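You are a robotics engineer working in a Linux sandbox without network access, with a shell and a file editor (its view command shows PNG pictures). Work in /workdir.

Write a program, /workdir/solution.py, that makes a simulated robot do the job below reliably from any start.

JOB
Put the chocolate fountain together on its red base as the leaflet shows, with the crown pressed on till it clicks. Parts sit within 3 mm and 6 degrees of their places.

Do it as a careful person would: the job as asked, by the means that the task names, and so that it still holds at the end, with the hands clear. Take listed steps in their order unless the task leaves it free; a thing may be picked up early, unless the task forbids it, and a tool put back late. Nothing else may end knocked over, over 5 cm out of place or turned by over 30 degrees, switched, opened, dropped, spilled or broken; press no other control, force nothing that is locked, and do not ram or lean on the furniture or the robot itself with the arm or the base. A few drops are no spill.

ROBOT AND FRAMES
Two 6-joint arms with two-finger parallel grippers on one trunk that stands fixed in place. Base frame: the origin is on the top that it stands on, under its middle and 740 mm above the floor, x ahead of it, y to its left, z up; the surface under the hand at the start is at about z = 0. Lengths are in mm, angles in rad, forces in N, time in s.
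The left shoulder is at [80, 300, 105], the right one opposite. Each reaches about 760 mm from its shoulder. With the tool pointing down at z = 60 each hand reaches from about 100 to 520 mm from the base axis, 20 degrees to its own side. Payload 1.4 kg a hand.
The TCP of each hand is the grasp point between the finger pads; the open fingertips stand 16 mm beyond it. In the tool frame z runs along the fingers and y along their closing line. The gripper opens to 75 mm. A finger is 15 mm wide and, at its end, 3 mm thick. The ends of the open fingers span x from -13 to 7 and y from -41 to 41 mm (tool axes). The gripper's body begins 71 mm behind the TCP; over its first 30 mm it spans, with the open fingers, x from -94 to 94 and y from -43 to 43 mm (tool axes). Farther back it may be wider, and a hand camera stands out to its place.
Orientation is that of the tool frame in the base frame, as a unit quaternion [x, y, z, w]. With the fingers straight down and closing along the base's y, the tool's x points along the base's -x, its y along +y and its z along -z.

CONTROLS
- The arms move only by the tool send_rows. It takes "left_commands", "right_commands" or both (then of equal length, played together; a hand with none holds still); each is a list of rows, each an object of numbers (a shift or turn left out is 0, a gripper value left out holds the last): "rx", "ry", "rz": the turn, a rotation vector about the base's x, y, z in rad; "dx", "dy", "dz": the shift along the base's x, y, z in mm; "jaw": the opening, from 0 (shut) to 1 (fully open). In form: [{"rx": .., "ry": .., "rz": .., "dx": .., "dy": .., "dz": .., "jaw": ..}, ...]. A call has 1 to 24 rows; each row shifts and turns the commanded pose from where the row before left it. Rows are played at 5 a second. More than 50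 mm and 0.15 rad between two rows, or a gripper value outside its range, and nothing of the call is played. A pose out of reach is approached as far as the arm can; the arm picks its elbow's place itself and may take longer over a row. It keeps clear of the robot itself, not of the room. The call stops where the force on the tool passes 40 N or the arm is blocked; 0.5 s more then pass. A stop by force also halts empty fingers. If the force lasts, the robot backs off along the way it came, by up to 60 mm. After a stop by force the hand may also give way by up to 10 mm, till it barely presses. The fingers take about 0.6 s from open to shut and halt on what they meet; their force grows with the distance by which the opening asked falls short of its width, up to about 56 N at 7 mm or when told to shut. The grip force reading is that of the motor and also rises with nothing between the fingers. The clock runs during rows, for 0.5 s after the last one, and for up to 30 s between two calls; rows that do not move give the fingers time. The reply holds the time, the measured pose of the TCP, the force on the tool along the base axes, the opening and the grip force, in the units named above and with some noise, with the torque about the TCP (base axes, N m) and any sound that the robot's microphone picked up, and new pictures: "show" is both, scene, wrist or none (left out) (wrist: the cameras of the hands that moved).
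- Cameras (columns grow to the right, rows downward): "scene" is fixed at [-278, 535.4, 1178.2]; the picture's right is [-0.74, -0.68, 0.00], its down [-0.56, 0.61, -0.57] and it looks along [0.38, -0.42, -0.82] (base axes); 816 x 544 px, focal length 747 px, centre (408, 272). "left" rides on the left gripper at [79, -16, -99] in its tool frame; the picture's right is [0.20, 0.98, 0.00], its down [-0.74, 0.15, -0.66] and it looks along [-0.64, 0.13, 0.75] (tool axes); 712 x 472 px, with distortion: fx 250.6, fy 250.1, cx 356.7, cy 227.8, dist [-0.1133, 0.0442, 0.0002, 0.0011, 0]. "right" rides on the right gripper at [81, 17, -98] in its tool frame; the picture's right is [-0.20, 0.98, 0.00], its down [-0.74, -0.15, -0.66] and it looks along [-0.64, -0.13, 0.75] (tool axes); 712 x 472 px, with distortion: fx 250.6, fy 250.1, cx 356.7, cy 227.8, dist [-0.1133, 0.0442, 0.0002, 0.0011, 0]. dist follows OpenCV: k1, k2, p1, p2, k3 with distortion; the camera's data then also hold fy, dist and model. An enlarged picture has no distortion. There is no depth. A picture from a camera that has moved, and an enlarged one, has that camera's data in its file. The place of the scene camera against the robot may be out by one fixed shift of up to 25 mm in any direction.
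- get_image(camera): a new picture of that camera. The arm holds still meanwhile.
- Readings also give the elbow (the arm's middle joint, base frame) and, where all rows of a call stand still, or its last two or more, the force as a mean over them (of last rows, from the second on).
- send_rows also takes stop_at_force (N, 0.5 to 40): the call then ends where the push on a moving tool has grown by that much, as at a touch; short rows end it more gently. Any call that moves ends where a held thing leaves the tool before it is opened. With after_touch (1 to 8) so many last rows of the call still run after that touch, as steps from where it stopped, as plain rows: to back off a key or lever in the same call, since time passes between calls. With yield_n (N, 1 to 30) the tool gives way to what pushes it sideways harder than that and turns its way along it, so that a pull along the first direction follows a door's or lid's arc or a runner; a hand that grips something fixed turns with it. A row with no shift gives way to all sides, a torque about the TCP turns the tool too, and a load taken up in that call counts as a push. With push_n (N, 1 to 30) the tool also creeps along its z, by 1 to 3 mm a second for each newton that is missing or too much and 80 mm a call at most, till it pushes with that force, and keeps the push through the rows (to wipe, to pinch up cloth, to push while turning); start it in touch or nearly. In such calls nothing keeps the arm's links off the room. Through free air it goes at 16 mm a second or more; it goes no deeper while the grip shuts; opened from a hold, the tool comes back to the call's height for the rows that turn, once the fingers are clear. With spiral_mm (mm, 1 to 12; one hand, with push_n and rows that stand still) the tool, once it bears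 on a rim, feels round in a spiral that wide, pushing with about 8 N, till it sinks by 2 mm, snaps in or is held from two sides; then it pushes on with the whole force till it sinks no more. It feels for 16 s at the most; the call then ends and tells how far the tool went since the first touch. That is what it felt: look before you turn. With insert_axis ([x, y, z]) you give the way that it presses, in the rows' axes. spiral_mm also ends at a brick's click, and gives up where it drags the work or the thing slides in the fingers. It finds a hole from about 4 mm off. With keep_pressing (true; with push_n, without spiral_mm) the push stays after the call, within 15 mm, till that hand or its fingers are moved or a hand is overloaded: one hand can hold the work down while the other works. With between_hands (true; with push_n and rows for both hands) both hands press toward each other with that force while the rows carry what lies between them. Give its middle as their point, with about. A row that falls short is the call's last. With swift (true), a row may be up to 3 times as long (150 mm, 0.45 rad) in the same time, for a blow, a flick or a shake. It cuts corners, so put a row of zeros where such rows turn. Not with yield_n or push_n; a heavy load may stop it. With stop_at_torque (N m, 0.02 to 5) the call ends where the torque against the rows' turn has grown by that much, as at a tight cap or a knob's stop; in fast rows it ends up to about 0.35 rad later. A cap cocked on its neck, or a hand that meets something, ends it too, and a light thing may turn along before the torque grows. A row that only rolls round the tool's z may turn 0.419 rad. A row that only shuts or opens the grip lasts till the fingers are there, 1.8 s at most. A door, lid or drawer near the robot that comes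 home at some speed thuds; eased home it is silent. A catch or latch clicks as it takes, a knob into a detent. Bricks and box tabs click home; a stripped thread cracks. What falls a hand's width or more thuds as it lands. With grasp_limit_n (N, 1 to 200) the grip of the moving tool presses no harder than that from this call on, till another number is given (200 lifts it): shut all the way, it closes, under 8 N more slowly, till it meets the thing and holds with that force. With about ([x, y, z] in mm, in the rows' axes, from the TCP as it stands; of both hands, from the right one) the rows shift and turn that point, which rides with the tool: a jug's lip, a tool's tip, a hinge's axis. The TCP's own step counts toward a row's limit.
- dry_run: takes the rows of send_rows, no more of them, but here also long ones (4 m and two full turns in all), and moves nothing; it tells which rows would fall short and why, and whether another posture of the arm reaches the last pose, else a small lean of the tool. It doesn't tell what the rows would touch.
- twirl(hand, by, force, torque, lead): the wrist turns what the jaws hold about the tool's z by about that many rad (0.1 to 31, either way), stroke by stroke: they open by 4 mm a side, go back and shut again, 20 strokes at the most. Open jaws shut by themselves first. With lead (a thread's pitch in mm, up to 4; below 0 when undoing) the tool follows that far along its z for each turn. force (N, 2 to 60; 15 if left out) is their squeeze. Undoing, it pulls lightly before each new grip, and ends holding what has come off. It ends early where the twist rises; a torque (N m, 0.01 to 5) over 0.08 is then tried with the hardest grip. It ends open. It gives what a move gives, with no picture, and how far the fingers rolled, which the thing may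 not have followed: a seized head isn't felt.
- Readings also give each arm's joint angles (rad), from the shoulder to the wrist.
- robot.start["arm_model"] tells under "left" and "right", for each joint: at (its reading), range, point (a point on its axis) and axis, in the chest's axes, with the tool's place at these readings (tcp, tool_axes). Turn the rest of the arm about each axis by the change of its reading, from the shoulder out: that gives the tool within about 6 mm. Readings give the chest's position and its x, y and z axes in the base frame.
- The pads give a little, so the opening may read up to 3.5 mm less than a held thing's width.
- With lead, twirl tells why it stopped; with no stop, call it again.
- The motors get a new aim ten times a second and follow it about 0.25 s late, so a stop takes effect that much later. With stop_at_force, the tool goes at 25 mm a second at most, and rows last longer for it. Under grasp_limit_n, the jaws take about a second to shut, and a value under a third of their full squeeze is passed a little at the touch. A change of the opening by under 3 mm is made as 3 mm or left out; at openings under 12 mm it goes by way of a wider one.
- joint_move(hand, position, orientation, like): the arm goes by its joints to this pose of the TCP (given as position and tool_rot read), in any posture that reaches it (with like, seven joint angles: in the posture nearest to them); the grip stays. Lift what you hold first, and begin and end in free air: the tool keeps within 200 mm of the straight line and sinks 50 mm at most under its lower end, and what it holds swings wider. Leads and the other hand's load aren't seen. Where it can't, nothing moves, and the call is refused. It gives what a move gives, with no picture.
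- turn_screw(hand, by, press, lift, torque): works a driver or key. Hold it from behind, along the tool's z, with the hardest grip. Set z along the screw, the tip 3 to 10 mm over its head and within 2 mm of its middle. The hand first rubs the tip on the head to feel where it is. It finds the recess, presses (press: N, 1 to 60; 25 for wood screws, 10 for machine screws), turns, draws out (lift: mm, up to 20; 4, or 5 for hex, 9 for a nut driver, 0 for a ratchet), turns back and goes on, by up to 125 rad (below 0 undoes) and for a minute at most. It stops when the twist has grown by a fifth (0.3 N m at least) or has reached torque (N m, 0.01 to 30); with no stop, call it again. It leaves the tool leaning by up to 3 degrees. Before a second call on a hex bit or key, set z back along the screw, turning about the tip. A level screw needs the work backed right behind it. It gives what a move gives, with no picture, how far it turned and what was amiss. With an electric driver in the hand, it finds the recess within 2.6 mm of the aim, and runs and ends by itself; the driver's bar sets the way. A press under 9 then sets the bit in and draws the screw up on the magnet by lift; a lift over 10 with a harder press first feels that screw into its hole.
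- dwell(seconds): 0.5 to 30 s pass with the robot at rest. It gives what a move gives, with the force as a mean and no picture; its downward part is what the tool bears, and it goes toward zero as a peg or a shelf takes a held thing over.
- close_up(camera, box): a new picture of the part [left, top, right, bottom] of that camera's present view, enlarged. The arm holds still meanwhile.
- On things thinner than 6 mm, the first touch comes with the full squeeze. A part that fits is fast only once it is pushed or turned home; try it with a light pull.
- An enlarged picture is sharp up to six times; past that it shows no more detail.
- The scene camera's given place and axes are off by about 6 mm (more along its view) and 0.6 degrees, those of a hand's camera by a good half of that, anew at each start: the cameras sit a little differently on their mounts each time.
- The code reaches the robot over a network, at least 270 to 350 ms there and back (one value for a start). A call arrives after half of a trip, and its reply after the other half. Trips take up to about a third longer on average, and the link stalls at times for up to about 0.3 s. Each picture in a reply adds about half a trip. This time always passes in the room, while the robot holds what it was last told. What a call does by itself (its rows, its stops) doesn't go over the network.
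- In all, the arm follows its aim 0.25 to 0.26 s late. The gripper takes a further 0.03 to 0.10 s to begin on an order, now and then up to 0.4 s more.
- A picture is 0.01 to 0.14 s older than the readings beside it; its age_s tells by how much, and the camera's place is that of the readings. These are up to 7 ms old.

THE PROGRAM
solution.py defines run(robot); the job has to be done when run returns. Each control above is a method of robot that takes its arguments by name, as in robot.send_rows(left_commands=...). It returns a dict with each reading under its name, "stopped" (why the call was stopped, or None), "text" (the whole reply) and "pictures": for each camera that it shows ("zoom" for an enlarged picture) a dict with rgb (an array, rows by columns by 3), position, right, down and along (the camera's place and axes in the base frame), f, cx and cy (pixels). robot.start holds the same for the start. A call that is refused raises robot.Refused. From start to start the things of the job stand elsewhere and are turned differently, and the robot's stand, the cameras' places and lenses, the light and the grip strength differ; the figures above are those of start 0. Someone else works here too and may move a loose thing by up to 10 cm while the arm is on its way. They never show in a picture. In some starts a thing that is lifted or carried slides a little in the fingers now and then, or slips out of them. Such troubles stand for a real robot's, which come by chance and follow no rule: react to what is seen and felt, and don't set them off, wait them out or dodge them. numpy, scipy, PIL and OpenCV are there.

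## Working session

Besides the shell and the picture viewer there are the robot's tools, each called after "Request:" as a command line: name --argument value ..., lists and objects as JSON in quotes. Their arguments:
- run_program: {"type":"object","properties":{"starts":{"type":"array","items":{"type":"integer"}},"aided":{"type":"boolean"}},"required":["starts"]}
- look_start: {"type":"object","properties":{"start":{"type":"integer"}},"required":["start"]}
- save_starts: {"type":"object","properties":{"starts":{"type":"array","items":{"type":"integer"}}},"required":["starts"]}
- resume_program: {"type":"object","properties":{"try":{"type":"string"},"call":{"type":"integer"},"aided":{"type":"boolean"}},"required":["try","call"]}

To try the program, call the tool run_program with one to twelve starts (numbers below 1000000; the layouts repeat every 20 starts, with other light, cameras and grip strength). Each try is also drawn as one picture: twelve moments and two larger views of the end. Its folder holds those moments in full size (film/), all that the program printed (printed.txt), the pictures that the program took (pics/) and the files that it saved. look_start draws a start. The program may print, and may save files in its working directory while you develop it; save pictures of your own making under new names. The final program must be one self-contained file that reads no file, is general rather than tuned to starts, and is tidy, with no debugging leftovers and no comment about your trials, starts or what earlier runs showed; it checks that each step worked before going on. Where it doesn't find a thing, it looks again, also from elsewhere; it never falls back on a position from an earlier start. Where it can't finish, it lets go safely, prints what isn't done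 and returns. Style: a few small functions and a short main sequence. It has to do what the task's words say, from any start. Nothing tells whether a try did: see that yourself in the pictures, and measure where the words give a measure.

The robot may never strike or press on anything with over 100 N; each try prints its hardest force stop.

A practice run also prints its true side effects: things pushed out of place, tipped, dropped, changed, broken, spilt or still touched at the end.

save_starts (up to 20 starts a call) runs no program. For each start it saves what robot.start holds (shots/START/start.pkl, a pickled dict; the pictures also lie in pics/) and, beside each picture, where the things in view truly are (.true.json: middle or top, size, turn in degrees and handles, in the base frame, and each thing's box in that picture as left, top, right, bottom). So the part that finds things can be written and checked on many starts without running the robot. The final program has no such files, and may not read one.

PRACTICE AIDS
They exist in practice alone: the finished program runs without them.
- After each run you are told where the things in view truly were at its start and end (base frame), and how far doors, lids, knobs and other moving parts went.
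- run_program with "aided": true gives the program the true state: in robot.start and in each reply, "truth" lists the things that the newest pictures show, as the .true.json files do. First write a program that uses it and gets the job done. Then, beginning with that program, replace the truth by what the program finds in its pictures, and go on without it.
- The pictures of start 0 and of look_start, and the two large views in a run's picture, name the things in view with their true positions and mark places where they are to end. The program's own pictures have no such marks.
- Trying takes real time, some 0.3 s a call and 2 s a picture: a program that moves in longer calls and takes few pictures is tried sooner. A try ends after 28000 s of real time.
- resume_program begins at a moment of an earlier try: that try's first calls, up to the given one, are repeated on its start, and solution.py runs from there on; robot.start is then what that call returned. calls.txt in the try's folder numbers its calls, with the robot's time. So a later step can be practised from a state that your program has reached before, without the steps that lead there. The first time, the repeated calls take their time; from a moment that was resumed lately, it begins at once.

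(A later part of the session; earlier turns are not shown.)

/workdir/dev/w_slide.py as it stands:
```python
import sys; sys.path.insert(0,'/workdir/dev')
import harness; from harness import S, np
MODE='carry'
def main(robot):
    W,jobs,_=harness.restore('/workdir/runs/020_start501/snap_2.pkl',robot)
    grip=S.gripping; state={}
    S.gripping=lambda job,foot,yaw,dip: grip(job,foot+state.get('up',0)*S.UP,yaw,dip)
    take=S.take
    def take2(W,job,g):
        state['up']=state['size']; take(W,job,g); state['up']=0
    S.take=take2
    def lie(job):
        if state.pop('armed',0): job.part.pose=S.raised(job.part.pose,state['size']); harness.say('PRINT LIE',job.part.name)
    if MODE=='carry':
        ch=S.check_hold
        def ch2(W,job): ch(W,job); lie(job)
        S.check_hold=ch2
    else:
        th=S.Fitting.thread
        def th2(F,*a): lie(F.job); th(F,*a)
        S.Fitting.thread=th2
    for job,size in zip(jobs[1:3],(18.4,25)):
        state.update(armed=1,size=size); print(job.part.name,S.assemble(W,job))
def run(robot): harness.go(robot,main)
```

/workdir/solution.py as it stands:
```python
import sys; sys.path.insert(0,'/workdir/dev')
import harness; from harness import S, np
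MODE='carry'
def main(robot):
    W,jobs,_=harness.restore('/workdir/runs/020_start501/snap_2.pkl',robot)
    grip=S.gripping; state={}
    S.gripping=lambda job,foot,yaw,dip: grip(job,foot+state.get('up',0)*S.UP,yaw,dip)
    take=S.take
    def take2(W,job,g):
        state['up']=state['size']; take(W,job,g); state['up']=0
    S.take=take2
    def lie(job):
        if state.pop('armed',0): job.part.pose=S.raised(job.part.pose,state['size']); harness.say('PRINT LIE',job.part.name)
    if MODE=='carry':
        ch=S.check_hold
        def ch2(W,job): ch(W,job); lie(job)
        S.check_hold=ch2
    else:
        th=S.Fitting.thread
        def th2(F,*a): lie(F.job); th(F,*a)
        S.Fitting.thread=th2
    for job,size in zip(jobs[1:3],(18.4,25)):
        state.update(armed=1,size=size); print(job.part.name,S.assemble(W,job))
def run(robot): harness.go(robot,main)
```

```bash
cd /workdir/dev; sed -n 1180,1540p sol.py; cat harness.py brief.sh
```

```text
    return sum(fits[part].support for part in world.stack() if part in fits) > 30 or world.find_stack(arm, view)


def take(world, job, grasp):
    """Close in on a part, looking at each stage, and grip it."""
    part, arm = job.part, grasp.arm

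    def stage(share):
        return backed(gripping(job, part.pose[:3, 3], grasp.take_yaw, grasp.dip), *(share * np.array(job.standoff)))

    def give_up(why):
        arm.jaws(job.opening)
        arm.follow(line(arm.hand, retreat))
        raise Trouble(why)

    park(world, arm.other)
    arm.jaws(job.opening)
    travel(world, arm, stage(1))
    for share in (1, 0.4, 0):
        arm.settle(stage(share), FINGERTIP, 4 if share else 1.5, tries=3)
        world.shake(part, spread(1.5, 0.1, 0.1, 0.1))
        retreat = stage(1)
        if not sight(world, arm, part, None if share == 1 else span(part, 0, job.grip + 30)):
            world.forget(part)
            give_up(f"the {part.name} is not where it was")
    arm.settle(stage(0), FINGERTIP, 0.8)
    if np.linalg.norm(arm.miss(stage(0), FINGERTIP)[:3]) > 5:
        give_up(f"the hand does not get to the {part.name}")
    arm.jaws(0)
    if abs(arm.opening - job.width) > 7:
        if part.carrier is None:
            world.forget(part)
        give_up(f"the fingers missed the {part.name}")
    part.origin = part.origin if part.carrier else part.pose
    world.put(part, inv(arm.hand) @ part.pose, spread(1.5, 1, 1.5, part.shape.loose_yaw / 3), holder=arm)
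    arm.load, arm.least_opening = part, arm.opening - 6


def check_hold(world, job):
    """See how the part sits in the fingers."""
    part = job.part
    world.shake(part, spread(0.7, 2, 1.5, part.shape.loose_yaw / 10))
    if not any(sight(world, part.holder, part, points) for points in (span(part, -20, job.grip + 25), None)):
        raise Trouble(f"the {part.name} is not seen in the fingers")


class Fitting:
    """Brings a held part down its carrier's axis, while the other hand's camera watches from the side."""

    def __init__(self, world, job, arm, dip, yaw):
        self.world, self.job, self.arm, self.yaw, self.axes = world, job, arm, yaw, hold(yaw, dip)
        self.ahead = np.cross(self.axes[:, 1], UP)
        self.eyes, self.free, self.bias, self.lead = [arm], [self.push], np.zeros(3), 0.0

    def pose(self, height):
        """The tool pose that has the part's foot at that height on the axis."""
        held, carrier = self.job.part.pose, self.job.carrier.pose
        R = turn(np.cross(self.axes @ held[:3, 2], carrier[:3, 2])) @ self.axes
        return frame(R, raised(carrier, height)[:3, 3] + self.bias - R @ held[:3, 3])

    @property
    def point(self):
        """The middle of the edge that enters next, in the tool frame."""
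        return raised(self.job.part.pose, self.lead)[:3, 3]

    @property
    def height(self):
        return (inv(self.job.carrier.pose) @ self.job.part.place)[2, 3]

    @property
    def near_axis(self):
        return np.linalg.norm((inv(self.job.carrier.pose) @ self.job.part.place)[:2, 3]) < 15

    @property
    def miss(self):
        return self.arm.miss(self.pose(self.height), self.point)

    @property
    def push(self):
        """The force read in the direction in which a blocked part pushes the hand: up, and back along the fingers."""
        return self.arm.force @ unit(UP - 0.5 * self.ahead)

    def approach(self):
        """Lift the part and carry it over its carrier, anew if the fountain turns out to have been moved."""
        world, job, arm = self.world, self.job, self.arm
        arm.shove(np.r_[40 * UP, 0, 0, 0], pace=4)
        check_hold(world, job)
        for _ in range(3):
            expected = world.base.pose
            park(world, arm.other)
            travel(world, arm, self.pose(job.hover), short=job.standoff[0])
            world.shake(world.base, spread(1.5, 0.1, 0.1))
            world.shake(job.carrier, spread(0.1, 0.1, 0.3 * (job.carrier is not world.base)))
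            check_hold(world, job)
            self.come_over()
            if not self.watch():
                any(sees_stack(world, *look) for look in outlooks(world))
            elif np.linalg.norm((world.base.pose - expected)[:3, 3]) < 20:
                return
        raise Trouble("the fountain is not to be seen")

    def come_over(self):
        """From just short of the carrier, bring the part to its full height and only then over the axis."""
        arm, over = self.arm, self.pose(self.job.hover)
        for goal in (backed(arm.hand, 0, max((over - arm.hand)[2, 3], 0)), over):
            if not arm.reaches(line(arm.hand, goal)):
                raise Trouble(f"the {self.job.part.name} can't be lifted over the {self.job.carrier.name}")
            arm.settle(goal, self.point, 3, tries=3)

    def watch(self):
        """Bring the other hand to where its camera sees the joint from the side. Tells whether the fountain is seen."""
        world, watcher = self.world, self.arm.other
        self.eyes = [self.arm]
        watcher.jaws(75)
        for place in side_views(world, watcher, raised(self.job.carrier.pose, self.job.gates[-1][0])[:3, 3], self.yaw):
            with suppress(Trouble):
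                travel(world, watcher, place)
                self.eyes.append(watcher)
                break
        return any(sees_stack(world, eye, world.picture(eye)) for eye in self.eyes[::-1])

    def look(self):
        """Measure the part against its carrier. Returns how far that shifted it sideways."""
        world, job, height, before = self.world, self.job, self.height, self.miss
        world.shake(job.part, spread(0.5, 1, 0.8, job.part.shape.loose_yaw / 10))
        points = np.vstack([span(job.part, 0, min(job.part.shape.height, 110)), span(job.carrier, height - 55, height, 25)])
        if not any([sight(world, eye, job.part, points) for eye in self.eyes]):
            check_hold(world, job)
        return np.linalg.norm((self.miss - before)[:2])

    def align(self, height):
        """Hold the part at a height, and correct by sight till it is on the axis."""
        for _ in range(3):
            self.arm.settle(self.pose(height), self.point, 1.2, tries=3)
            if self.look() < 1.1:
                break
        self.arm.settle(self.pose(height), self.point, 0.6, tries=6)

    def step(self, down, slack):
        """Command a step down the axis, steering out what the hand is off by more than slack."""
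        height, miss = self.height, self.miss
        steer = miss * [0.5, 0.5, 0, 0.3, 0.3, 0.3]
        steer[:2] *= max(0, 1 - slack / (np.linalg.norm(miss[:2]) + 1e-6))
        onward = self.arm.miss(self.pose(height - down), self.point) - miss
        return self.arm.shove(onward + steer, self.point, max(abs(down) / 2.5, 1.7))

    def lower(self, end, step, slack, limit=9):
        """Go down step by step to a height (True), or till the part lags behind or pushes back (False)."""
        owed = 0.0
        for _ in range(60):
            height = self.height
            if height < end + 0.8:
                return True
            down = np.clip(height - end, 1.6, step)
            if self.step(down, slack):
                break
            gained = height - self.height
            if self.height > self.job.gates[0][0] - 1 or gained > 8:
                self.free.append(self.push)
            owed = 0 if gained > 0.5 * down else owed + down - gained
            if owed > 6 or self.push - np.median(self.free[-5:]) > limit * (1 if gained < 0.7 * down else 1.6):
                break
        return False

    def descend(self, end, step, slack, limit=9):
        """Get down to about a height; where the part binds on the way, ease off, look, and straighten it."""
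        for _ in range(4):
            if self.lower(end, step, slack, limit) or self.height < end + 3:
                return True
            self.arm.shove(np.r_[6 * UP, 0, 0, 0])
            self.look()
            self.arm.settle(self.pose(self.height), self.point, 0.8, tries=3)
        return False

    def check_below(self):
        """Make sure that the part put on last is still in its place."""
        world, below = self.world, self.world.stack()[-1]
        views = ((eye, world.picture(eye, span(below, 0, below.shape.height))) for eye in self.eyes[::-1])
        below.in_place = any(below in world.observe(*view) for view in views)
        if not below.in_place:
            raise Trouble(f"the {below.name} is no longer seen in its place")

    def thread(self, gate, lead):
        """Get the part's next edge past the start of a narrow fit, trying round about if sight is not enough.

        A blocked wrist gives way forward, so on the base, which stands firm, the tries begin behind the axis."""
        arm, self.lead = self.arm, lead
        if not self.descend(gate + 7, 12, 0.3):
            raise Trouble(f"something is in the way of the {self.job.part.name}")
        for forward, aside in ENTRIES:
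            forward -= 0.7 * (self.job.carrier is self.world.base)
            self.bias = forward * self.ahead + aside * np.cross(UP, self.ahead)
            self.align(gate + 5)
            start = arm.aim
            through = self.lower(gate + 0.5, 2.2, 0.2) and self.lower(gate - 4, 1.6, 0.2, 5)
            self.bias = np.zeros(3)
            if through and self.lower(gate - 9, 2.5, 0.3, 7):
                self.look()
                if self.height < gate - 5 and np.linalg.norm(self.miss[3:]) < 5 * DEG:
                    return
            arm.shove(twist_between(arm.aim, start) + np.r_[6 * UP, 0, 0, 0], pace=3)
        raise Trouble(f"the {self.job.part.name} does not go on")

    def sink(self):
        """Lower the threaded part to its seat."""
        if self.descend(self.job.seat + 8, 10, 0.6):
            self.descend(self.job.seat, 3, 0.6, 6)

    def centre(self):
        """Take the push off the seated part, which has bent the wrist forward, and bring it back onto the axis."""
        self.arm.settle(self.pose(max(self.height, self.job.seat) + 1), self.point, 0.6, tries=4)

    def press(self):
        """Push the part straight down, harder and harder, until it clicks; then ease the push off."""
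        arm, touch, force = self.arm, self.pose(self.height), 0.0

        def add(newtons):
            miss = arm.miss(touch, self.point) + arm.giving(-UNSEEN_FLEX * force * UP, self.point)
            twist = arm.giving(-newtons * UP, self.point) + miss * [0.7, 0.7, 0, 0.5, 0.5, 0.5]
            return None if arm.shove(twist, self.point, 3) else force + newtons

        while force is not None and force < 35 and not self.job.part.clicked and np.linalg.norm(arm.force) < 34:
            force = add(2.5)
        while force:
            force = add(-min(force, 5))

    def withdraw(self):
        """Raise the part along the axis till it is free of its carrier."""
        self.bias = np.zeros(3)
        for _ in range(30):
            if not self.near_axis or self.height > self.job.hover - 10 or self.step(-10, 0.6):
                break


def put_on(fitting):
    """Thread the held part on and bring it to its seat."""
    job = fitting.job
    if fitting.near_axis:
        fitting.watch()
    else:
        fitting.approach()
    fitting.look()
    fitting.arm.settle(fitting.pose(fitting.height), fitting.point, 1.5, tries=2)
    for gate, lead in job.gates:
        if fitting.height > gate - 5:
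            fitting.check_below()
            fitting.thread(gate, lead)
    fitting.sink()
    if job.part.shape is CROWN:
        fitting.press()
    else:
        fitting.centre()


def let_go(job, arm, way):
    """Open the fingers and draw the hand back and up."""
    arm.load = None
    arm.jaws(job.opening)
    arm.follow(line(arm.hand, backed(arm.hand, *way)), pace=10)


def leave(fitting):
    """Let go, and see where on its carrier the part has come to rest, if it has."""
    world, job, part = fitting.world, fitting.job, fitting.job.part
    heights = [job.seat, fitting.height][:1 + (fitting.height > job.seat + 8)] if fitting.near_axis else []
    axes = upright(part.place, 0)[:3, :3]
    let_go(job, fitting.arm, (50, 14) if heights and part.shape is not BASIN else job.standoff)
    for height in heights:
        seat = frame(axes, raised(job.carrier.pose, height)[:3, 3])
        world.put(part, seat, spread(0.5, 3, 1.2, part.shape.loose_yaw / 2), carrier=job.carrier)
        if any([sight(world, eye, part, span(part, -25, min(part.shape.height, 120))) for eye in fitting.eyes[::-1]]):
            return
    world.forget(part)


def put_back(fitting, grasp):
    """Set the held part down where it was taken from or, with no way there, on whatever is under it."""
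    world, job, part, arm = fitting.world, fitting.job, fitting.job.part, fitting.arm
    spot = Part("spot", part.shape, pose=upright(part.origin, part.origin[2, 3]))
    down = Fitting(world, job._replace(carrier=spot, gates=[(8, 0)]), arm, grasp.dip, grasp.take_yaw)
    try:
        fitting.withdraw()
        park(world, arm.other)
        travel(world, arm, down.pose(40))
        arm.settle(down.pose(30), down.point, 1.5)
    except Trouble:
        spot.pose, down.axes = upright(part.place, part.floor), arm.hand[:3, :3]
    if down.lower(8, 10, 0.6):
        down.lower(0, 2.5, 0.6, 5)
    world.put(part, upright(part.place, spot.pose[2, 3]), spread(3, 1, 0.2, part.shape.loose_yaw))
    let_go(job, arm, job.standoff)


def seated(job):
    part = job.part
    if part.carrier is None:
        return False
    sits = inv(job.carrier.pose) @ part.pose
    snapped = part.clicked or part.shape is not CROWN
    return snapped and abs(sits[2, 3] - job.seat) < 2.5 and np.linalg.norm(sits[:2, 3]) < 3 and sits[2, 2] > np.cos(5 * DEG)


def attempt(world, job, tried):
    """Take a part and put it on. Whatever happens, the hand is empty afterwards."""
    survey(world)
    for part in (world.base, job.part):
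        if part.pose is None:
            raise Trouble(f"the {part.name} is not to be found")
    grasp = choose_grasp(world, job, tried)
    tried.append(grasp)
    take(world, job, grasp)
    fitting = Fitting(world, job, grasp.arm, grasp.dip, grasp.give_yaw)
    try:
        put_on(fitting)
    except Slipped as trouble:
        print(trouble)
    except Trouble:
        put_back(fitting, grasp)
        raise
    leave(fitting)


def assemble(world, job):
    """Do one step of the leaflet, going on from wherever a mishap leaves the part. Tells whether it is done."""
    tried = []
    for _ in range(6):
        try:
            attempt(world, job, tried)
        except Trouble as trouble:
            print(trouble)
            if job.part.holder:
                let_go(job, job.part.holder, job.standoff)
                world.forget(job.part)
        job.part.in_place = seated(job)
        if job.part.in_place:
            for part in world.stack():
                part.covered |= part.shape is AUGER and job.part.shape is TOWER
            return True
    return False


def run(robot):
    base, jobs = leaflet()
    world = World(robot, [base] + [job.part for job in jobs])
    try:
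        wake(world)
        for job in jobs:
            if not assemble(world, job):
                break
        for arm in world.arms:
            park(world, arm)
    except (Trouble, robot.Refused) as trouble:
        print(trouble)
    undone = [job.part.name for job in jobs if not job.part.in_place]
    print("Not in place: " + ", ".join(undone) if undone else "The fountain is put together.")
"""dev wrapper: logs calls, fits and snapshots"""
import sys, pickle, time, traceback, os, copy
sys.path.insert(0,'/workdir/dev')
import numpy as np
import sol as S
np.set_printoptions(precision=1,suppress=True,linewidth=220)
LOG=open('log.txt','w'); REC=[]; CALLS=[]; ST=dict(call=0,pic=0,t=0.0)
def say(*a): print(f"[{ST['call']}]",*a,file=LOG,flush=True)
class Spy:
    def __init__(s,r): s._r=r; s.start=r.start; s.Refused=r.Refused
    def __getattr__(s,n):
        f=getattr(s._r,n)
        def g(**k):
            ST['call']+=1; r=f(**k); ST['pic']+=len(r.get('pictures') or {})
            CALLS.append((ST['call'],n,k,{a:b for a,b in r.items() if a!='pictures'}))
            if ST['call']==1: say(list(r))
            if r.get('stopped'): say('STOPPED',r['stopped'])
            for l in r.get('text','').split('\n'):
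                if any(w in l.lower() for w in ('out of reach','sound','click','thud','heard','slip','left the')): say('TEXT',l)
            return r
        return g
    def __getstate__(s): return {}
    def __setstate__(s,d): s.__dict__['_r']=None
def desc(f): return 'None' if not f or not f.quality else f'q{f.quality:.2f} n{f.support:.0f} t{f.tint:.2f} s{f.surprise:.0f} sh{f.share:.2f}'
def wrap(o,n,before=None,after=None):
    f=getattr(o,n)
    def g(*a,**k):
        c=before(*a,**k) if before else None
        r=f(*a,**k)
        if after: after(r,c,*a,**k)
        return r
    setattr(o,n,g)
def sc(t): return np.asarray(t)*[1,1,1,57.3,57.3,57.3]
def b_fit(W,arm,view,part):
    T,_,cov=W.expect(arm,part); return dict(pic=ST['pic'],call=ST['call'],name=part.name if part else 'fingers',shape=part.shape if part else S.Fingers(arm.opening),T0=T,cov=cov,others=W.blockers(arm,part),cam=arm.camera,held=bool(part and part.holder),side=arm.side,q=arm.q,mount=arm.mount)
def a_fit(f,c,W,arm,view,part):
    c['fit']=f; REC.append(c)
    if f and f.quality:
        d=S.twist_between(c['T0'],f.pose); R=arm.camera[:3,:3]; h=S.unit(R[:,2]*[1,1,0]); B=np.array([h,np.cross(S.UP,h),S.UP])@R
        say(f"    fit p{ST['pic']} {arm.side[0]} {c['name']}{'*' if c['held'] else ''} {desc(f)} {'ok' if f.good(getattr(c['shape'],'faint',0.3)) else 'BAD'} d",sc(np.r_[B@d[:3],B@d[3:]]),'sd',np.sqrt(np.diag(B@c['cov'][:3,:3]@B.T)),'at',(arm.camera@f.pose)[:3,3])
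wrap(S.World,'fit',b_fit,a_fit)
TR=dict(t=None)
def truth_of(part):
    t=None
    for c in CALLS[::-1][:1]: t=c[3].get('truth')
    if not t: return ''
    key=[k for k in ('base','basin','auger','large','middle','small','sleeve','crown','tower') if k in part.name][0]
    c=[x for x in t if key in x['name'] and 'tray' not in x['name']]
    if not c: return ''
    x=min(c,key=lambda x:np.linalg.norm(np.array(x['centre'])-part.place[:3,3]))
    return f"{key} {x['centre']} z{x['foot_top_z'][0]:.0f} t{x['tilt']}"
def rel(F):
    T=S.inv(F.job.carrier.pose)@F.job.part.place; p=S.inv(F.job.carrier.pose)@F.arm.hand@np.append(F.point,1)
    B=(S.turn(-F.yaw*S.UP)@F.job.carrier.pose[:3,:3])[:2,:2]; H=S.turn(-F.yaw*S.UP)
    l=S.twist_between(F.arm.aim,F.arm.reading)
    return f"h {T[2,3]:.1f} off {B@p[:2]} tilt {B@T[:2,2]*57.3} lag {H@l[:3]} F {H@F.arm.force}"
wrap(S.Fitting,'lower',None,lambda r,c,F,*a:say('  lowered',a,r,rel(F)))
wrap(S.Fitting,'align',None,lambda r,c,F,*a:say('  aligned',a,F.bias if F.bias.any() else '',rel(F)))
wrap(S.Fitting,'look',lambda F:rel(F).split(' lag')[0],lambda r,c,F:say('  look',c,'->',rel(F).split(' lag')[0],truth_of(F.job.part),truth_of(F.job.carrier)))
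wrap(S.Arm,'giving',lambda a,f,p:say('     giving',f[2],'F',a.force) if abs(f[2]) in (2.5,5) else None)
wrap(S.Fitting,'step',None,lambda r,c,F,*a:say('     step',rel(F)))
wrap(S.Fitting,'press',None,lambda r,c,F,*a:say('  PRESS',r,rel(F)))
def a_side(r,c,W,arm,target,across):
    if r is None: say('  NO side view'); return
    e=(r@arm.mount)[:3,3]; d=target-e; say('  side view',arm.side,e,'far %.0f angle %.0f'%(np.hypot(*d[:2]),(np.arctan2(d[1],d[0])-across)*57.3))
_sv=S.side_views
def side_views(W,arm,target,across):
    n=0
    for r in _sv(W,arm,target,across): n+=1; a_side(r,None,W,arm,target,across); yield r
    say('  NO side view',n)
S.side_views=side_views
wrap(S.Arm,'reaches',None,lambda r,c,arm,poses: None if r else say('PRINT dry run refuses',arm.side,poses[-1][:3,3],CALLS[-1][3]['text'][:200].split('(',1)[-1]))
wrap(S.Arm,'jaws',None,lambda r,c,arm,*a,**k: say('  jaws',arm.side,a,'->',arm.opening,CALLS[-1][3].get(arm.side+'_grip_force')))
wrap(S,'choose_grasp',None,lambda r,c,W,job,*a: say('plan',job.part.name,r[0].side,np.array(r[1:])*57.3,job.part.pose[:3,3]))
wrap(S,'travel',None,lambda r,c,W,arm,goal,*a,**k: say('  travelled',arm.side,goal[:3,3],'miss',(arm.hand-goal)[:3,3]))
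def a_letgo(r,c,F):
    job=F.job
    if job.part.pose is None: say('LEFT',job.part.name,'lost'); return
    T=S.inv(job.carrier.pose)@job.part.pose; say('LEFT',job.part.name,S.seated(job),'rel',T[:3,3],'tilt',T[:2,2]*57.3,'world',job.part.pose[:3,3],job.part.pose[:2,2]*57.3)
wrap(S,'leave',None,a_letgo)
wrap(S.Fitting,'watch',None,lambda r,c,F:None if r else say('PRINT watch failed'))
wrap(S,'take',None,lambda r,c,W,job,g: say('TAKE',job.part.name,g.arm.opening,job.part.pose[:3,3],job.part.place[:2,2]*57.3))
wrap(S,'check_hold',None,lambda r,c,W,job: say(' HOLD',job.part.holder.opening,job.part.pose[:3,3],job.part.place[:3,3],job.part.place[:2,2]*57.3))
wrap(S,'put_back',lambda *a:say('PUTBACK'))
wrap(S.World,'forget',lambda W,p:say('FORGET',p.name,p.place[:3,3] if p.pose is not None else None))
wrap(S.World,'find_stack',None,lambda r,c,W,*a:say('FINDSTACK',r,W.base.pose[:3,3]))
wrap(S.World,'confirm',lambda W,*a:W.missing(),lambda r,c,W,*a:[say('FOUND',p.name,p.pose[:3,3]) for p in c if p.pose is not None])
KEYS=('basin','auger','large','middle','small','sleeve','crown','tower')
def mark(tag,F):
    t=CALLS[-1][3].get('truth')
    if not t or F.job.carrier.name=='spot': return
    base=[x for x in t if x['name'].endswith(' base')]
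    if base: ST['base']=np.array(base[0]['centre'])
    if 'base' not in ST: return
    H=S.turn(-F.yaw*S.UP); out={}
    for x in t:
        if 'tray' in x['name']: continue
        d=np.array(x['centre'])-ST['base']
        for k in KEYS:
            if k in x['name'] and np.hypot(*d[:2])<15: out[k+('1' if k=='sleeve' and d[2]<120 else '')]=(*(H@d)[:2].round(1).tolist(),x['tilt'])
    say('MARK',repr((tag,F.job.part.name,F.arm.side,round(F.yaw*57.3),out)))
wrap(S.Fitting,'sink',lambda F:mark('threaded',F),lambda r,c,F:mark('sunk',F))
wrap(S.Fitting,'lower',None,lambda r,c,F,end,*a:mark('near',F) if end==F.job.seat+8 and a[0]==10 else None)
for n in ('centre','press'):
    if hasattr(S.Fitting,n): wrap(S.Fitting,n,None,lambda r,c,F:(mark('centred',F),say('  centred',rel(F))))
wrap(S,'leave',None,lambda r,c,F:mark('left',F))
def loud(*a): say('PRINT',*a); print(f"[{ST['call']}]",*a)
S.print=loud
def snap(tag,*objs):
    pickle.dump((ST['call'],objs),open(f'snap_{tag}.pkl','wb')); say('SNAP',tag)
def b_assemble(W,job): snap(W.parts.index(job.part),W,ST['jobs'])
wrap(S,'assemble',b_assemble)
def a_leaflet(r,c): ST['jobs']=r[1]
wrap(S,'leaflet',None,a_leaflet)
SHAPES={n:getattr(S,n) for n in 'BASE BASIN AUGER TOWER SLEEVE CROWN LARGE MIDDLE SMALL'.split()}
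def restore(path,robot):
    call,objs=pickle.load(open(path,'rb')); W=objs[0]; W.robot=robot
    for a,o in zip(W.arms,W.arms[::-1]): a.robot=robot; a.other=o
    base,jobs=S.leaflet()
    W.base=W.parts[0]
    for p in W.parts: p.__dict__.setdefault('clicked',False); p.__dict__.setdefault('in_place',p.carrier is not None); p.__dict__.setdefault('origin',None)
    for p,n in zip(W.parts,[base]+[j.part for j in jobs]): p.shape=n.shape
    jobs=[j._replace(part=W.parts[k+1],carrier=W.parts[0] if j.carrier is base else W.parts[3]) for k,j in enumerate(jobs)]
    ST['jobs']=jobs; ST['call']=call
    return W,jobs,objs[2:]
def go(robot,main=None):
    t=time.time(); c=time.process_time()
    try: (main or S.run)(Spy(robot))
    except Exception as e:
        say(traceback.format_exc()); print('FAILED',repr(e)[:200])
    finally:
        pickle.dump((REC,CALLS),open('rec.pkl','wb')); print('real',round(time.time()-t),'cpu',round(time.process_time()-c),'pics',ST['pic'])
#!/bin/bash
# brief.sh RUNDIR : short story of a run
awk '/aligned/{n++} /^\[[0-9]+\] (LEFT)/{print $0, "entries", n; n=0; next} /^\[[0-9]+\] +(FORGET|PRINT|PUTBACK|STOPPED|TEXT|FINDSTACK|NO side|plan|PRESS)/{print} /FOUND/{if(f)print} /plan/{f=1} /Traceback|Error/{print}' $1/log.txt | cut -c1-${2:-150}
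```

Request:
resume_program --try "020_start501" --call 95

```text
start 501: the program ran to its end; ended at 386 s after 155 calls; force stops 0; side effects: none; picture: runs/021_start501/film.png
truly, at the start (base frame, mm): red fountain base middle [290.0, -50.0, 54.0], turned -90.0 degrees; steel fountain basin middle [308.0, 178.0, 24.0], turned 178.0 degrees; white spiral auger middle [375.0, -290.0, 88.0], turned 180.0 degrees; cream fountain tower middle [375.0, -213.0, 100.0], turned -180.0 degrees; large steel tier middle [260.0, -403.0, 22.0], turned -180.0 degrees; red spacer sleeve middle [375.0, -365.0, 20.0], turned -180.0 degrees; middle steel tier middle [258.0, -250.0, 22.0], turned -180.0 degrees; red spacer sleeve middle [375.0, -438.0, 20.0], turned 180.0 degrees; small steel tier middle [368.0, 336.0, 22.0], turned 178.0 degrees; cream fountain crown middle [253.0, 339.0, 20.0], turned 178.0 degrees; brown tower tray middle [300.0, -325.0, 12.0], turned -180.0 degrees; brown basin tray middle [310.0, 238.0, 7.0], turned 178.0 degrees; fountain leaflet middle [565.0, -101.0, 133.0], turned -94.0 degrees; yellow t-shirt middle [345.0, 245.0, -223.0], its own corners (two of the hem, then the upper outer ends) [[140.0, 396.0, -223.0], [140.0, 94.0, -222.0], [446.0, 15.0, -222.0], [446.0, 475.0, -222.0]], the middle of its top edge [525.0, 245.0, -223.0], 100% lying open
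truly, at the end (base frame, mm): red fountain base middle [290.0, -50.0, 54.0], turned -90.0 degrees; steel fountain basin middle [289.0, -50.0, 89.0], turned 148.0 degrees; white spiral auger middle [290.0, -50.0, 173.0], turned -154.0 degrees; cream fountain tower middle [289.0, -51.0, 169.0], turned -179.0 degrees; large steel tier middle [260.0, -403.0, 22.0], turned 180.0 degrees; red spacer sleeve middle [375.0, -365.0, 20.0], turned 180.0 degrees; middle steel tier middle [258.0, -250.0, 22.0], turned 180.0 degrees; red spacer sleeve middle [375.0, -438.0, 20.0], turned 180.0 degrees; small steel tier middle [368.0, 336.0, 22.0], turned 178.0 degrees; cream fountain crown middle [253.0, 339.0, 20.0], turned 178.0 degrees; brown basin tray middle [310.0, 237.0, 7.0], turned 178.0 degrees; brown tower tray middle [300.0, -325.0, 12.0], turned 180.0 degrees; fountain leaflet middle [565.0, -101.0, 133.0], turned -94.0 degrees
auger True
tower True
real 325 cpu 22 pics 39
```

```bash
cd /workdir/dev; grep -nE "LIE|HOLD|look|LEFT|PRINT|TAKE|fit .*\*" ../runs/021_start501/log.txt | cut -c1-190 | head -70; sed -i "s/^MODE='carry'/MODE='thread'/" w_slide.py; cp w_slide.py ../solution.py
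```

```text
21:[111] TAKE auger 21.3 [85.8  0.  70.5] [-0.  0.]
23:[113]     fit p4 r auger* q0.60 n143 t0.97 s1 sh0.73 ok d [-0.4 -0.1  0.1  0.2  0.2  7.3] sd [1.9 1.7 2.4] at [ 392.5 -290.7   48.1]
24:[113]     fit p4 r auger* q0.60 n144 t0.96 s0 sh0.73 ok d [-0.5 -0.1  0.1  0.1  0.2  8.3] sd [ 2.2  2.  15.2] at [ 392.4 -290.7   48.1]
26:[113]  HOLD 21.3 [86.  -0.1 70.3] [ 392.7 -290.6   48.2] [-0.9 -0.1]
27:[113] PRINT LIE auger
30:[116]     fit p5 r auger* q0.25 n50 t0.77 s7 sh0.71 ok d [ 3.3  0.2  0.3  0.1 -0.5  1.7] sd [1.4 0.7 2.2] at [ 240.2 -112.5  149.8]
31:[116]     fit p5 r auger* q0.61 n137 t0.84 s1 sh0.79 ok d [ -0.8  -0.2 -18.2  -0.   -0.1   1.3] sd [ 1.8  1.2 15.2] at [ 237.2 -115.3  131.3]
33:[116]  HOLD 21.3 [85.9 -0.1 70.1] [ 237.3 -114.6  131.3] [0.9 1.4]
40:[125]     fit p6 l auger* q0.34 n19 t0.97 s2 sh0.66 ok d [-1.  -1.8  0.9 -0.   0.   0.7] sd [2.3 1.6 2. ] at [295.  -57.4 151.1]
41:[125]     fit p6 l auger* q0.35 n20 t0.97 s1 sh0.66 ok d [-1.2 -1.7  1.1  0.   0.   5. ] sd [ 2.5  2.  16.9] at [294.9 -57.2 151.2]
43:[126]     fit p7 r auger* q0.58 n135 t0.81 s0 sh0.76 ok d [ 0.6 -0.  -0.4 -0.  -0.1 -0.4] sd [1.3 0.5 1.3] at [294.5 -56.6 151. ]
44:[126]     fit p7 r auger* q0.59 n136 t0.82 s0 sh0.76 ok d [ 0.6 -0.  -0.4 -0.1 -0.1 -0.6] sd [ 1.7  1.1 15.1] at [294.6 -56.6 151. ]
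49:[127]     fit p8 l auger* q0.50 n65 t0.98 s2 sh0.64 ok d [ 0.7  0.5 -0.1 -0.1  0.   0.3] sd [2.  0.7 0.8] at [294.8 -56.7 151.3]
50:[127]     fit p8 l auger* q0.51 n68 t0.98 s1 sh0.64 ok d [ 1.1  0.5  0.1 -0.3 -0.7  2.7] sd [ 2.3  1.4 16.8] at [295.2 -57.  151.4]
52:[127]   look h 150.5 off [-10.8   0.2] tilt [1.5 0.1] -> h 150.9 off [-10.8   1.4] tilt [1.5 0.1]  
57:[129]     fit p9 l auger* q0.68 n12 t0.00 s3 sh0.07 ok d [ 0.3  0.2  0.8  0.1 -0.   0. ] sd [1.9 0.5 0.7] at [303.3 -49.4 151.7]
58:[129]     fit p9 l auger* q0.20 n9 t0.00 s3 sh0.18 ok d [ -1.   -1.6 -16.9   0.7   0.5   5.2] sd [ 2.2  1.2 16.8] at [301.2 -50.  134. ]
65:[135]     fit p10 r auger* q0.56 n131 t0.86 s0 sh0.76 ok d [ 0.6 -0.  -0.4  0.  -0.1 -0.5] sd [1.2 0.5 1.3] at [303.3 -50.  115.7]
66:[135]     fit p10 r auger* q0.56 n130 t0.83 s0 sh0.76 ok d [ 0.6 -0.  -0.5  0.  -0.1 -0.9] sd [ 1.6  1.1 15.1] at [303.3 -49.9 115.7]
70:[136]     fit p11 l auger* q0.59 n74 t0.96 s2 sh0.65 ok d [ 1.7 -0.2 -1.1 -0.1 -0.   0. ] sd [1.9 0.7 0.9] at [304.1 -51.5 114.9]
71:[136]     fit p11 l auger* q0.60 n76 t0.95 s1 sh0.65 ok d [ 1.9 -0.3 -1.2 -0.2 -0.3 -2. ] sd [ 2.2  1.3 16.8] at [304.3 -51.7 114.9]
73:[136]   look h 115.2 off [ 0. -0.] tilt [-0.1 -0. ] -> h 115.4 off [-0.2 -0.6] tilt [-0.1  0.1]  
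87:[146]     fit p12 r auger* q0.48 n111 t0.85 s0 sh0.76 ok d [ 0.4  0.1 -0.2  0.1 -0.1  0.2] sd [1.2 0.5 1.3] at [302.8 -49.2 100.1]
88:[146]     fit p12 r auger* q0.50 n115 t0.85 s0 sh0.76 ok d [ 0.6  0.1 -0.4  0.1 -0.2 -1.8] sd [ 1.5  1.1 15.1] at [302.9 -49.1 100. ]
92:[147]     fit p13 l auger* q0.56 n70 t0.98 s1 sh0.64 ok d [ 1.6 -0.3 -0.7 -0.1  0.  -0.3] sd [1.9 0.7 1. ] at [303.6 -50.7  99.7]
93:[147]     fit p13 l auger* q0.58 n71 t0.99 s1 sh0.64 ok d [ 1.5 -0.3 -0.6 -0.1 -0.3 -1.1] sd [ 2.2  1.3 16.8] at [303.5 -50.6  99.8]
95:[147]   look h 98.9 off [ 0.6 -0.4] tilt [-0.3  0.2] -> h 100.1 off [-0.   0.2] tilt [-0.3  0.2]  
112:[159] LEFT auger True rel [ 0.1  0.  90.1] tilt [0.2 0.1] world [302.7 -49.5  90.5] [-0.   0.1]
130:[173] TAKE tower 30.4 [100.8   1.3  63.4] [0.  0.1]
131:[175]     fit p19 r tower* q0.66 n188 t1.00 s1 sh0.50 ok d [ 1.8 -1.2 -1.1 -0.  -0.2  0. ] sd [1.9 1.7 2.3] at [ 389.8 -213.7   43.1]
132:[175]     fit p19 r tower* q0.66 n188 t1.00 s1 sh0.50 ok d [ 1.8 -1.2 -1.1 -0.  -0.2  0. ] sd [ 2.2  2.  15.2] at [ 389.8 -213.7   43.1]
135:[175]  HOLD 30.4 [100.9  -0.   64.8] [ 388.7 -213.5   43.3] [0.  0.2]
136:[175] PRINT LIE tower
138:[180]     fit p20 r tower* q0.31 n75 t1.00 s3 sh0.54 ok d [-0.1  0.1 -3.3  0.2 -0.7 -0. ] sd [1.4 0.7 2.2] at [ 238.5 -114.1  272.2]
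139:[180]     fit p20 r tower* q0.64 n151 t1.00 s3 sh0.51 ok d [ -1.    0.1 -25.2   0.1  -0.   -0. ] sd [ 1.8  1.2 15.1] at [ 237.8 -114.7  250.4]
140:[180]  HOLD 30.4 [101.1   0.1  64.7] [ 237.8 -114.7  250.4] [1.3 1. ]
146:[190]     fit p21 l tower* q0.45 n19 t1.00 s1 sh0.33 ok d [-3.4 -0.3  0.2 -0.  -0.1  0.2] sd [3.6 3.3 3.5] at [297.3 -51.8 276.6]
147:[190]     fit p21 l tower* q0.55 n23 t1.00 s5 sh0.32 ok d [-2.7 -0.4  1.1 -0.4 -3.2  0.2] sd [ 3.7  3.5 17.1] at [297.8 -52.3 277.5]
150:[191]     fit p22 r tower* q0.68 n186 t1.00 s10 sh0.51 ok d [ 0.9 -0.1 -1.2  3.1  0.3 -0.1] sd [1.6 1.1 7.3] at [298.3 -52.4 277.4]
151:[191]     fit p22 r tower* q0.69 n186 t1.00 s3 sh0.50 ok d [ 0.9 -0.1 -1.3  3.1  0.3 -0.1] sd [ 1.9  1.7 16.7] at [298.3 -52.4 277.4]
152:[192]     fit p23 l tower* q0.73 n74 t1.00 s3 sh0.32 ok d [-1.2  1.2 -0.9 -0.1  0.1  0. ] sd [2.6 0.8 1.4] at [298.  -51.6 277.8]
153:[192]     fit p23 l tower* q0.72 n73 t1.00 s1 sh0.33 ok d [-1.1  1.2 -0.9 -0.1  0.2  0.1] sd [ 2.8  1.4 16.8] at [298.  -51.6 277.8]
155:[192]   look h 277.5 off [-5.7  1.5] tilt [1.4 2.7] -> h 277.6 off [-5.6  2.2] tilt [ 1.3 -0.2]  
167:[205]     fit p25 r tower* q0.68 n187 t1.00 s0 sh0.51 ok d [-0.1 -0.  -0.1  0.   0.1  0. ] sd [1.3 0.5 1.3] at [301.7 -50.8 186.4]
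168:[205]     fit p25 r tower* q0.68 n187 t1.00 s0 sh0.51 ok d [-0.2 -0.  -0.1  0.   0.1  0. ] sd [ 1.7  1.1 15.1] at [301.7 -50.8 186.3]
170:[206]     fit p26 l tower* q0.59 n125 t1.00 s3 sh0.67 ok d [ 4.  -0.1 -0.6  0.  -0.1 -0.2] sd [2.5 1.7 2.6] at [305.  -53.2 185.6]
171:[206]     fit p26 l tower* q0.60 n126 t1.00 s2 sh0.67 ok d [ 4.1 -0.1 -0.6  0.  -0.2 -0.2] sd [ 2.7  2.  17. ] at [305.1 -53.3 185.6]
173:[206]   look h 185.5 off [-0.7 -0.5] tilt [-0.2  0. ] -> h 185.4 off [-1.3 -1.3] tilt [-0.   0.1]  
185:[218]     fit p27 r tower* q0.68 n188 t1.00 s0 sh0.51 ok d [-0.3 -0.   0.1 -0.   0.1 -0. ] sd [1.3 0.5 1.3] at [302.7 -50.6 171.4]
186:[218]     fit p27 r tower* q0.68 n187 t1.00 s0 sh0.51 ok d [-0.4 -0.   0.1 -0.   0.1 -0. ] sd [ 1.6  1.1 15.1] at [302.7 -50.6 171.4]
188:[219]     fit p28 l tower* q0.56 n119 t1.00 s2 sh0.67 ok d [ 0.1  0.2 -0.8  0.2  0.   0. ] sd [2.2 0.8 0.9] at [303.1 -50.4 170.4]
189:[219]     fit p28 l tower* q0.58 n125 t1.00 s0 sh0.67 ok d [-0.4  0.4 -0.9  0.4  0.5  0. ] sd [ 2.5  1.4 16.8] at [302.8 -49.9 170.2]
191:[219]   look h 170.3 off [ 0.3 -1.3] tilt [-0.1  0.1] -> h 170.1 off [-0.7 -0. ] tilt [-0.1  0.2]  
194:[220]     fit p29 l tower* q0.55 n106 t1.00 s0 sh0.59 ok d [ 0.1  0.  -0.2  0.1  0.  -0. ] sd [2.1 0.5 0.5] at [303.1 -50.2 170.3]
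195:[220]     fit p29 l tower* q0.56 n110 t1.00 s0 sh0.59 ok d [-0.2  0.2 -0.3  0.2  0.5  0. ] sd [ 2.4  1.2 16.8] at [302.9 -49.8 170.2]
204:[227]     fit p30 r tower* q0.73 n201 t1.00 s0 sh0.51 ok d [ 0.  -0.1  0.  -0.1  0.1  0. ] sd [1.2 0.5 1.3] at [301.7 -48.7  97.4]
205:[227]     fit p30 r tower* q0.73 n201 t1.00 s0 sh0.51 ok d [ 0.  -0.1  0.  -0.1  0.1  0. ] sd [ 1.6  1.1 15.1] at [301.7 -48.7  97.4]
208:[228]     fit p31 l tower* q0.55 n120 t1.00 s2 sh0.65 ok d [ 1.7 -1.  -0.4 -0.1  0.1 -0. ] sd [1.9 0.8 1. ] at [302.4 -50.5  97. ]
209:[228]     fit p31 l tower* q0.55 n121 t1.00 s1 sh0.65 ok d [ 1.7 -1.1 -0.6 -0.   0.4 -0. ] sd [ 2.2  1.4 16.8] at [302.5 -50.6  96.8]
211:[228]   look h 96.6 off [ 0.2 -0.1] tilt [0.1 0.2] -> h 97.3 off [-0.8  1.4] tilt [0.3 0.1]  
213:[230]     fit p32 r tower* q0.73 n201 t1.00 s0 sh0.51 ok d [ 0.6  0.  -0.3 -0.  -0.1  0. ] sd [1.2 0.5 1.3] at [301.6 -49.9  96. ]
214:[230]     fit p32 r tower* q0.73 n201 t1.00 s0 sh0.51 ok d [ 0.6  0.  -0.3 -0.  -0.1  0. ] sd [ 1.5  1.1 15.1] at [301.6 -49.8  96. ]
217:[231]     fit p33 l tower* q0.57 n127 t1.00 s2 sh0.66 ok d [ 1.5 -0.6 -1.  -0.1  0.1 -0. ] sd [1.9 0.7 0.9] at [302.1 -51.5  95.3]
218:[231]     fit p33 l tower* q0.58 n127 t1.00 s1 sh0.66 ok d [ 1.5 -0.6 -1.1 -0.1  0.3 -0. ] sd [ 2.2  1.3 16.8] at [302.1 -51.5  95.2]
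220:[231]   look h 95.1 off [-1.1 -0.7] tilt [0.3 0.1] -> h 95.7 off [-1.8  0.7] tilt [0.3 0.1]  
222:[232]     fit p34 r tower* q0.72 n198 t1.00 s0 sh0.51 ok d [ 0.6  0.  -0.3 -0.  -0.1  0. ] sd [1.2 0.5 1.3] at [301.5 -49.8  95.7]
223:[232]     fit p34 r tower* q0.72 n199 t1.00 s0 sh0.51 ok d [ 0.7  0.  -0.3 -0.  -0.1  0. ] sd [ 1.5  1.1 15.1] at [301.5 -49.8  95.7]
226:[233]     fit p35 l tower* q0.56 n125 t1.00 s1 sh0.66 ok d [ 1.7 -0.5 -0.8 -0.1  0.1 -0. ] sd [1.9 0.6 0.9] at [302.1 -51.5  95.3]
227:[233]     fit p35 l tower* q0.57 n125 t1.00 s1 sh0.65 ok d [ 1.8 -0.5 -1.  -0.1  0.4 -0. ] sd [ 2.2  1.3 16.8] at [302.2 -51.6  95.1]
229:[233]   look h 95.7 off [-1.8  0.7] tilt [0.3 0.1] -> h 95.6 off [-1.9  0.7] tilt [0.3 0. ]  
```

Request:
resume_program --try "020_start501" --call 95

```text
start 501: the program ran to its end; ended at 412 s after 178 calls; force stops 0; side effects: none; picture: runs/022_start501/film.png
truly, at the start (base frame, mm): red fountain base middle [290.0, -50.0, 54.0], turned -90.0 degrees; steel fountain basin middle [308.0, 178.0, 24.0], turned 178.0 degrees; white spiral auger middle [375.0, -290.0, 88.0], turned 180.0 degrees; cream fountain tower middle [375.0, -213.0, 100.0], turned -180.0 degrees; large steel tier middle [260.0, -403.0, 22.0], turned -180.0 degrees; red spacer sleeve middle [375.0, -365.0, 20.0], turned -180.0 degrees; middle steel tier middle [258.0, -250.0, 22.0], turned -180.0 degrees; red spacer sleeve middle [375.0, -438.0, 20.0], turned 180.0 degrees; small steel tier middle [368.0, 336.0, 22.0], turned 178.0 degrees; cream fountain crown middle [253.0, 339.0, 20.0], turned 178.0 degrees; brown tower tray middle [300.0, -325.0, 12.0], turned -180.0 degrees; brown basin tray middle [310.0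, 238.0, 7.0], turned 178.0 degrees; fountain leaflet middle [565.0, -101.0, 133.0], turned -94.0 degrees; yellow t-shirt middle [345.0, 245.0, -223.0], its own corners (two of the hem, then the upper outer ends) [[140.0, 396.0, -223.0], [140.0, 94.0, -222.0], [446.0, 15.0, -222.0], [446.0, 475.0, -222.0]], the middle of its top edge [525.0, 245.0, -223.0], 100% lying open
truly, at the end (base frame, mm): red fountain base middle [290.0, -50.0, 54.0], turned -90.0 degrees; steel fountain basin middle [289.0, -50.0, 89.0], turned 148.0 degrees; white spiral auger middle [289.0, -50.0, 173.0], turned -150.0 degrees; cream fountain tower middle [289.0, -51.0, 169.0], turned -180.0 degrees; large steel tier middle [260.0, -403.0, 22.0], turned 180.0 degrees; red spacer sleeve middle [375.0, -365.0, 20.0], turned 180.0 degrees; middle steel tier middle [258.0, -250.0, 22.0], turned 180.0 degrees; red spacer sleeve middle [375.0, -438.0, 20.0], turned 180.0 degrees; small steel tier middle [368.0, 336.0, 22.0], turned 178.0 degrees; cream fountain crown middle [253.0, 339.0, 20.0], turned 178.0 degrees; brown basin tray middle [310.0, 237.0, 7.0], turned 178.0 degrees; brown tower tray middle [300.0, -325.0, 12.0], turned 180.0 degrees; fountain leaflet middle [565.0, -101.0, 133.0], turned -94.0 degrees
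auger True
tower True
real 398 cpu 20 pics 37
```

```bash
cd /workdir/dev; grep -nE "LIE|HOLD|look|LEFT|PRINT|TAKE|lowered|aligned" ../runs/022_start501/log.txt | cut -c1-190 | head -60; awk 'length>120' sol.py | wc -l;  awk 'length>132' sol.py | cut -c1-60; python3 -m pyflakes sol.py 2>&1 | head
```

```text
21:[112] TAKE auger 21.4 [85.4 -0.6 71.6] [-0.  0.]
26:[114]  HOLD 21.4 [85.5 -0.3 71.7] [ 392.3 -290.2   45.3] [-0.9  0.3]
31:[118]  HOLD 21.3 [85.4 -0.1 71.6] [ 237.3 -113.1  150.1] [0.9 1.1]
49:[130]   look h 155.5 off [ 0.2 -0.1] tilt [ 1.  -0.1] -> h 155.6 off [-0.   0.3] tilt [ 1.2 -0. ]  
54:[131] PRINT LIE auger
60:[136]   lowered (115, 12, 0.3, 9) True h 114.5 off [ 0.4 -0.1] tilt [0.1 0.2] lag [-3.1 -0.1 -2.3] F [2.1 0.8 2.6]
70:[140]   look h 115.0 off [0.1 0.3] tilt [-0.3  0.3] -> h 96.9 off [-0.1 -0. ] tilt [-0.3  0.2]  
71:[143]   aligned (113,) [-0.6 -0.6  0. ] h 113.5 off [-1.4  0.1] tilt [-0.1  0.3] lag [-0.2 -1.   1.3] F [-1.  -1.4 -1.3]
74:[145]   lowered (108.5, 2.2, 0.2) True h 107.3 off [-4.4  0.8] tilt [0.7 0.3] lag [-2.3  0.  -0.3] F [ 0.  -1.8  1.6]
78:[148]   lowered (104, 1.6, 0.2, 5) True h 104.6 off [ 0.7 -1.8] tilt [-0.2  0.5] lag [ 0.3 -1.4  1.7] F [ 2.7 -0.7  2.5]
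82:[151]   lowered (99, 2.5, 0.3, 7) True h 99.1 off [ 0.3 -0.7] tilt [-0.2  0.3] lag [-0.  -2.1  2.8] F [2.1 0.1 2.6]
93:[153]   look h 99.1 off [ 0.3 -0.7] tilt [-0.2  0.3] -> h 99.8 off [-0.1 -0.1] tilt [-0.6  0.3]  
95:[154]   lowered (98, 10, 0.6, 9) True h 96.6 off [ 0.8 -1.8] tilt [-0.3  0.2] lag [ 0.4 -2.8  2.1] F [-2.6 -0.3 -2. ]
99:[157]   lowered (90, 3, 0.6, 6) True h 89.8 off [ 0.9 -1. ] tilt [-0.2  0. ] lag [ 0.8 -3.1  2.9] F [3.6 0.3 2.4]
110:[165] LEFT auger True rel [ 0.1 -0.2 90.1] tilt [0. 0.] world [302.9 -49.6  90.5] [ 0.1 -0.1]
128:[184] TAKE tower 30.4 [100.5   0.2  64.5] [0.  0.1]
133:[186]  HOLD 30.4 [100.6  -0.6  65.9] [ 386.6 -213.2   41.9] [-0.4  0.4]
137:[194]  HOLD 30.4 [100.8  -0.4  65.9] [ 238.5 -116.5  275.4] [1.2 1.2]
152:[205]   look h 279.8 off [-2.5  3. ] tilt [2.1 2.8] -> h 279.8 off [-2.3  3.5] tilt [ 1.7 -0.2]  
155:[207] PRINT LIE tower
166:[217]   lowered (186, 12, 0.3, 9) True h 186.5 off [ 0.6 -0.9] tilt [-0.1  0.1] lag [-3.9 -1.9 -3.9] F [1.9 0.9 1.9]
173:[220]   look h 185.1 off [-0.9  0.5] tilt [-0.1  0. ] -> h 159.3 off [-1.4  0.2] tilt [ 0.1 -0. ]  
174:[226]   aligned (184,) [-0.6 -0.6  0. ] h 184.4 off [-0.9 -0.4] tilt [0.1 0.2] lag [-1.9 -0.4  0. ] F [-1.3  0.9 -3.2]
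177:[228]   lowered (179.5, 2.2, 0.2) True h 179.5 off [-2.2 -0.4] tilt [0.7 0.2] lag [-3.  -0.5 -0.8] F [0.7 0.9 1.1]
179:[229]   lowered (175, 1.6, 0.2, 5) True h 174.5 off [-4.3 -0.4] tilt [0.9 0.1] lag [-5.2 -0.8 -4.2] F [-1.4 -0.5 -3.7]
183:[232]   lowered (170, 2.5, 0.3, 7) True h 169.7 off [0.7 0.2] tilt [0.5 0.1] lag [-2.9 -0.6 -2.3] F [ 1.6 -0.2  1.9]
190:[234]   look h 169.7 off [0.7 0.2] tilt [0.5 0.1] -> h 170.1 off [-0.5  0.8] tilt [0.5 0.1]  
202:[242]   lowered (96.5, 12, 0.3, 9) True h 95.7 off [0.6 1.2] tilt [-0.2  0.1] lag [-4.7  0.3 -2.5] F [ 2.6 -1.5  1.1]
211:[247]   look h 95.7 off [-0.7  0.5] tilt [-0.4  0.1] -> h 96.5 off [-1.4  1.5] tilt [-0.6  0.1]  
220:[250]   look h 95.1 off [-0.8  0.4] tilt [-0.5  0.1] -> h 95.9 off [-1.4  1.3] tilt [-0.6  0. ]  
221:[255]   aligned (94.5,) [-0.6 -0.6  0. ] h 95.2 off [-0.7  0.4] tilt [-0.2 -0. ] lag [-0.9 -0.7  1.3] F [ 1.6  0.3 -0.4]
225:[258]   lowered (90.0, 2.2, 0.2) True h 88.0 off [-2.2  0.2] tilt [ 0.1 -0.1] lag [-2.4 -1.1  0.1] F [2.6 0.3 1.7]
228:[260]   lowered (85.5, 1.6, 0.2, 5) True h 85.8 off [-0.8  0. ] tilt [-0.1 -0. ] lag [-2.1 -1.1  1.1] F [1.1 0.4 1.2]
231:[262]   lowered (80.5, 2.5, 0.3, 7) True h 79.6 off [-1.1  0.2] tilt [ 0.2 -0.1] lag [-2.4 -1.1  0. ] F [-0.2  0.6  1.2]
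240:[264]   look h 79.6 off [-1.1  0.2] tilt [ 0.2 -0.1] -> h 80.1 off [-1.5  0.2] tilt [ 0.1 -0.1]  
241:[264]   lowered (82, 10, 0.6, 9) True h 80.1 off [-1.5  0.2] tilt [ 0.1 -0.1] lag [-3.1 -1.   0.5] F [-0.2  0.6  1.2]
244:[266]   lowered (74, 3, 0.6, 6) True h 74.1 off [-0.6  0. ] tilt [ 0.1 -0.1] lag [-2.7 -1.4  0.4] F [1.2 0.1 1.8]
253:[273] LEFT tower True rel [ 0.1  0.7 73.7] tilt [ 0.3 -0. ] world [301.8 -49.6  74.2] [-0.   0.1]
15
        self.drums = [(r, z) for r, z in zip(self.r, self.z)
HAND_BALLS = np.array([[-42, 0, -125, 42], [-42, 0, -165, 45
python3.13: No module named pyflakes
```

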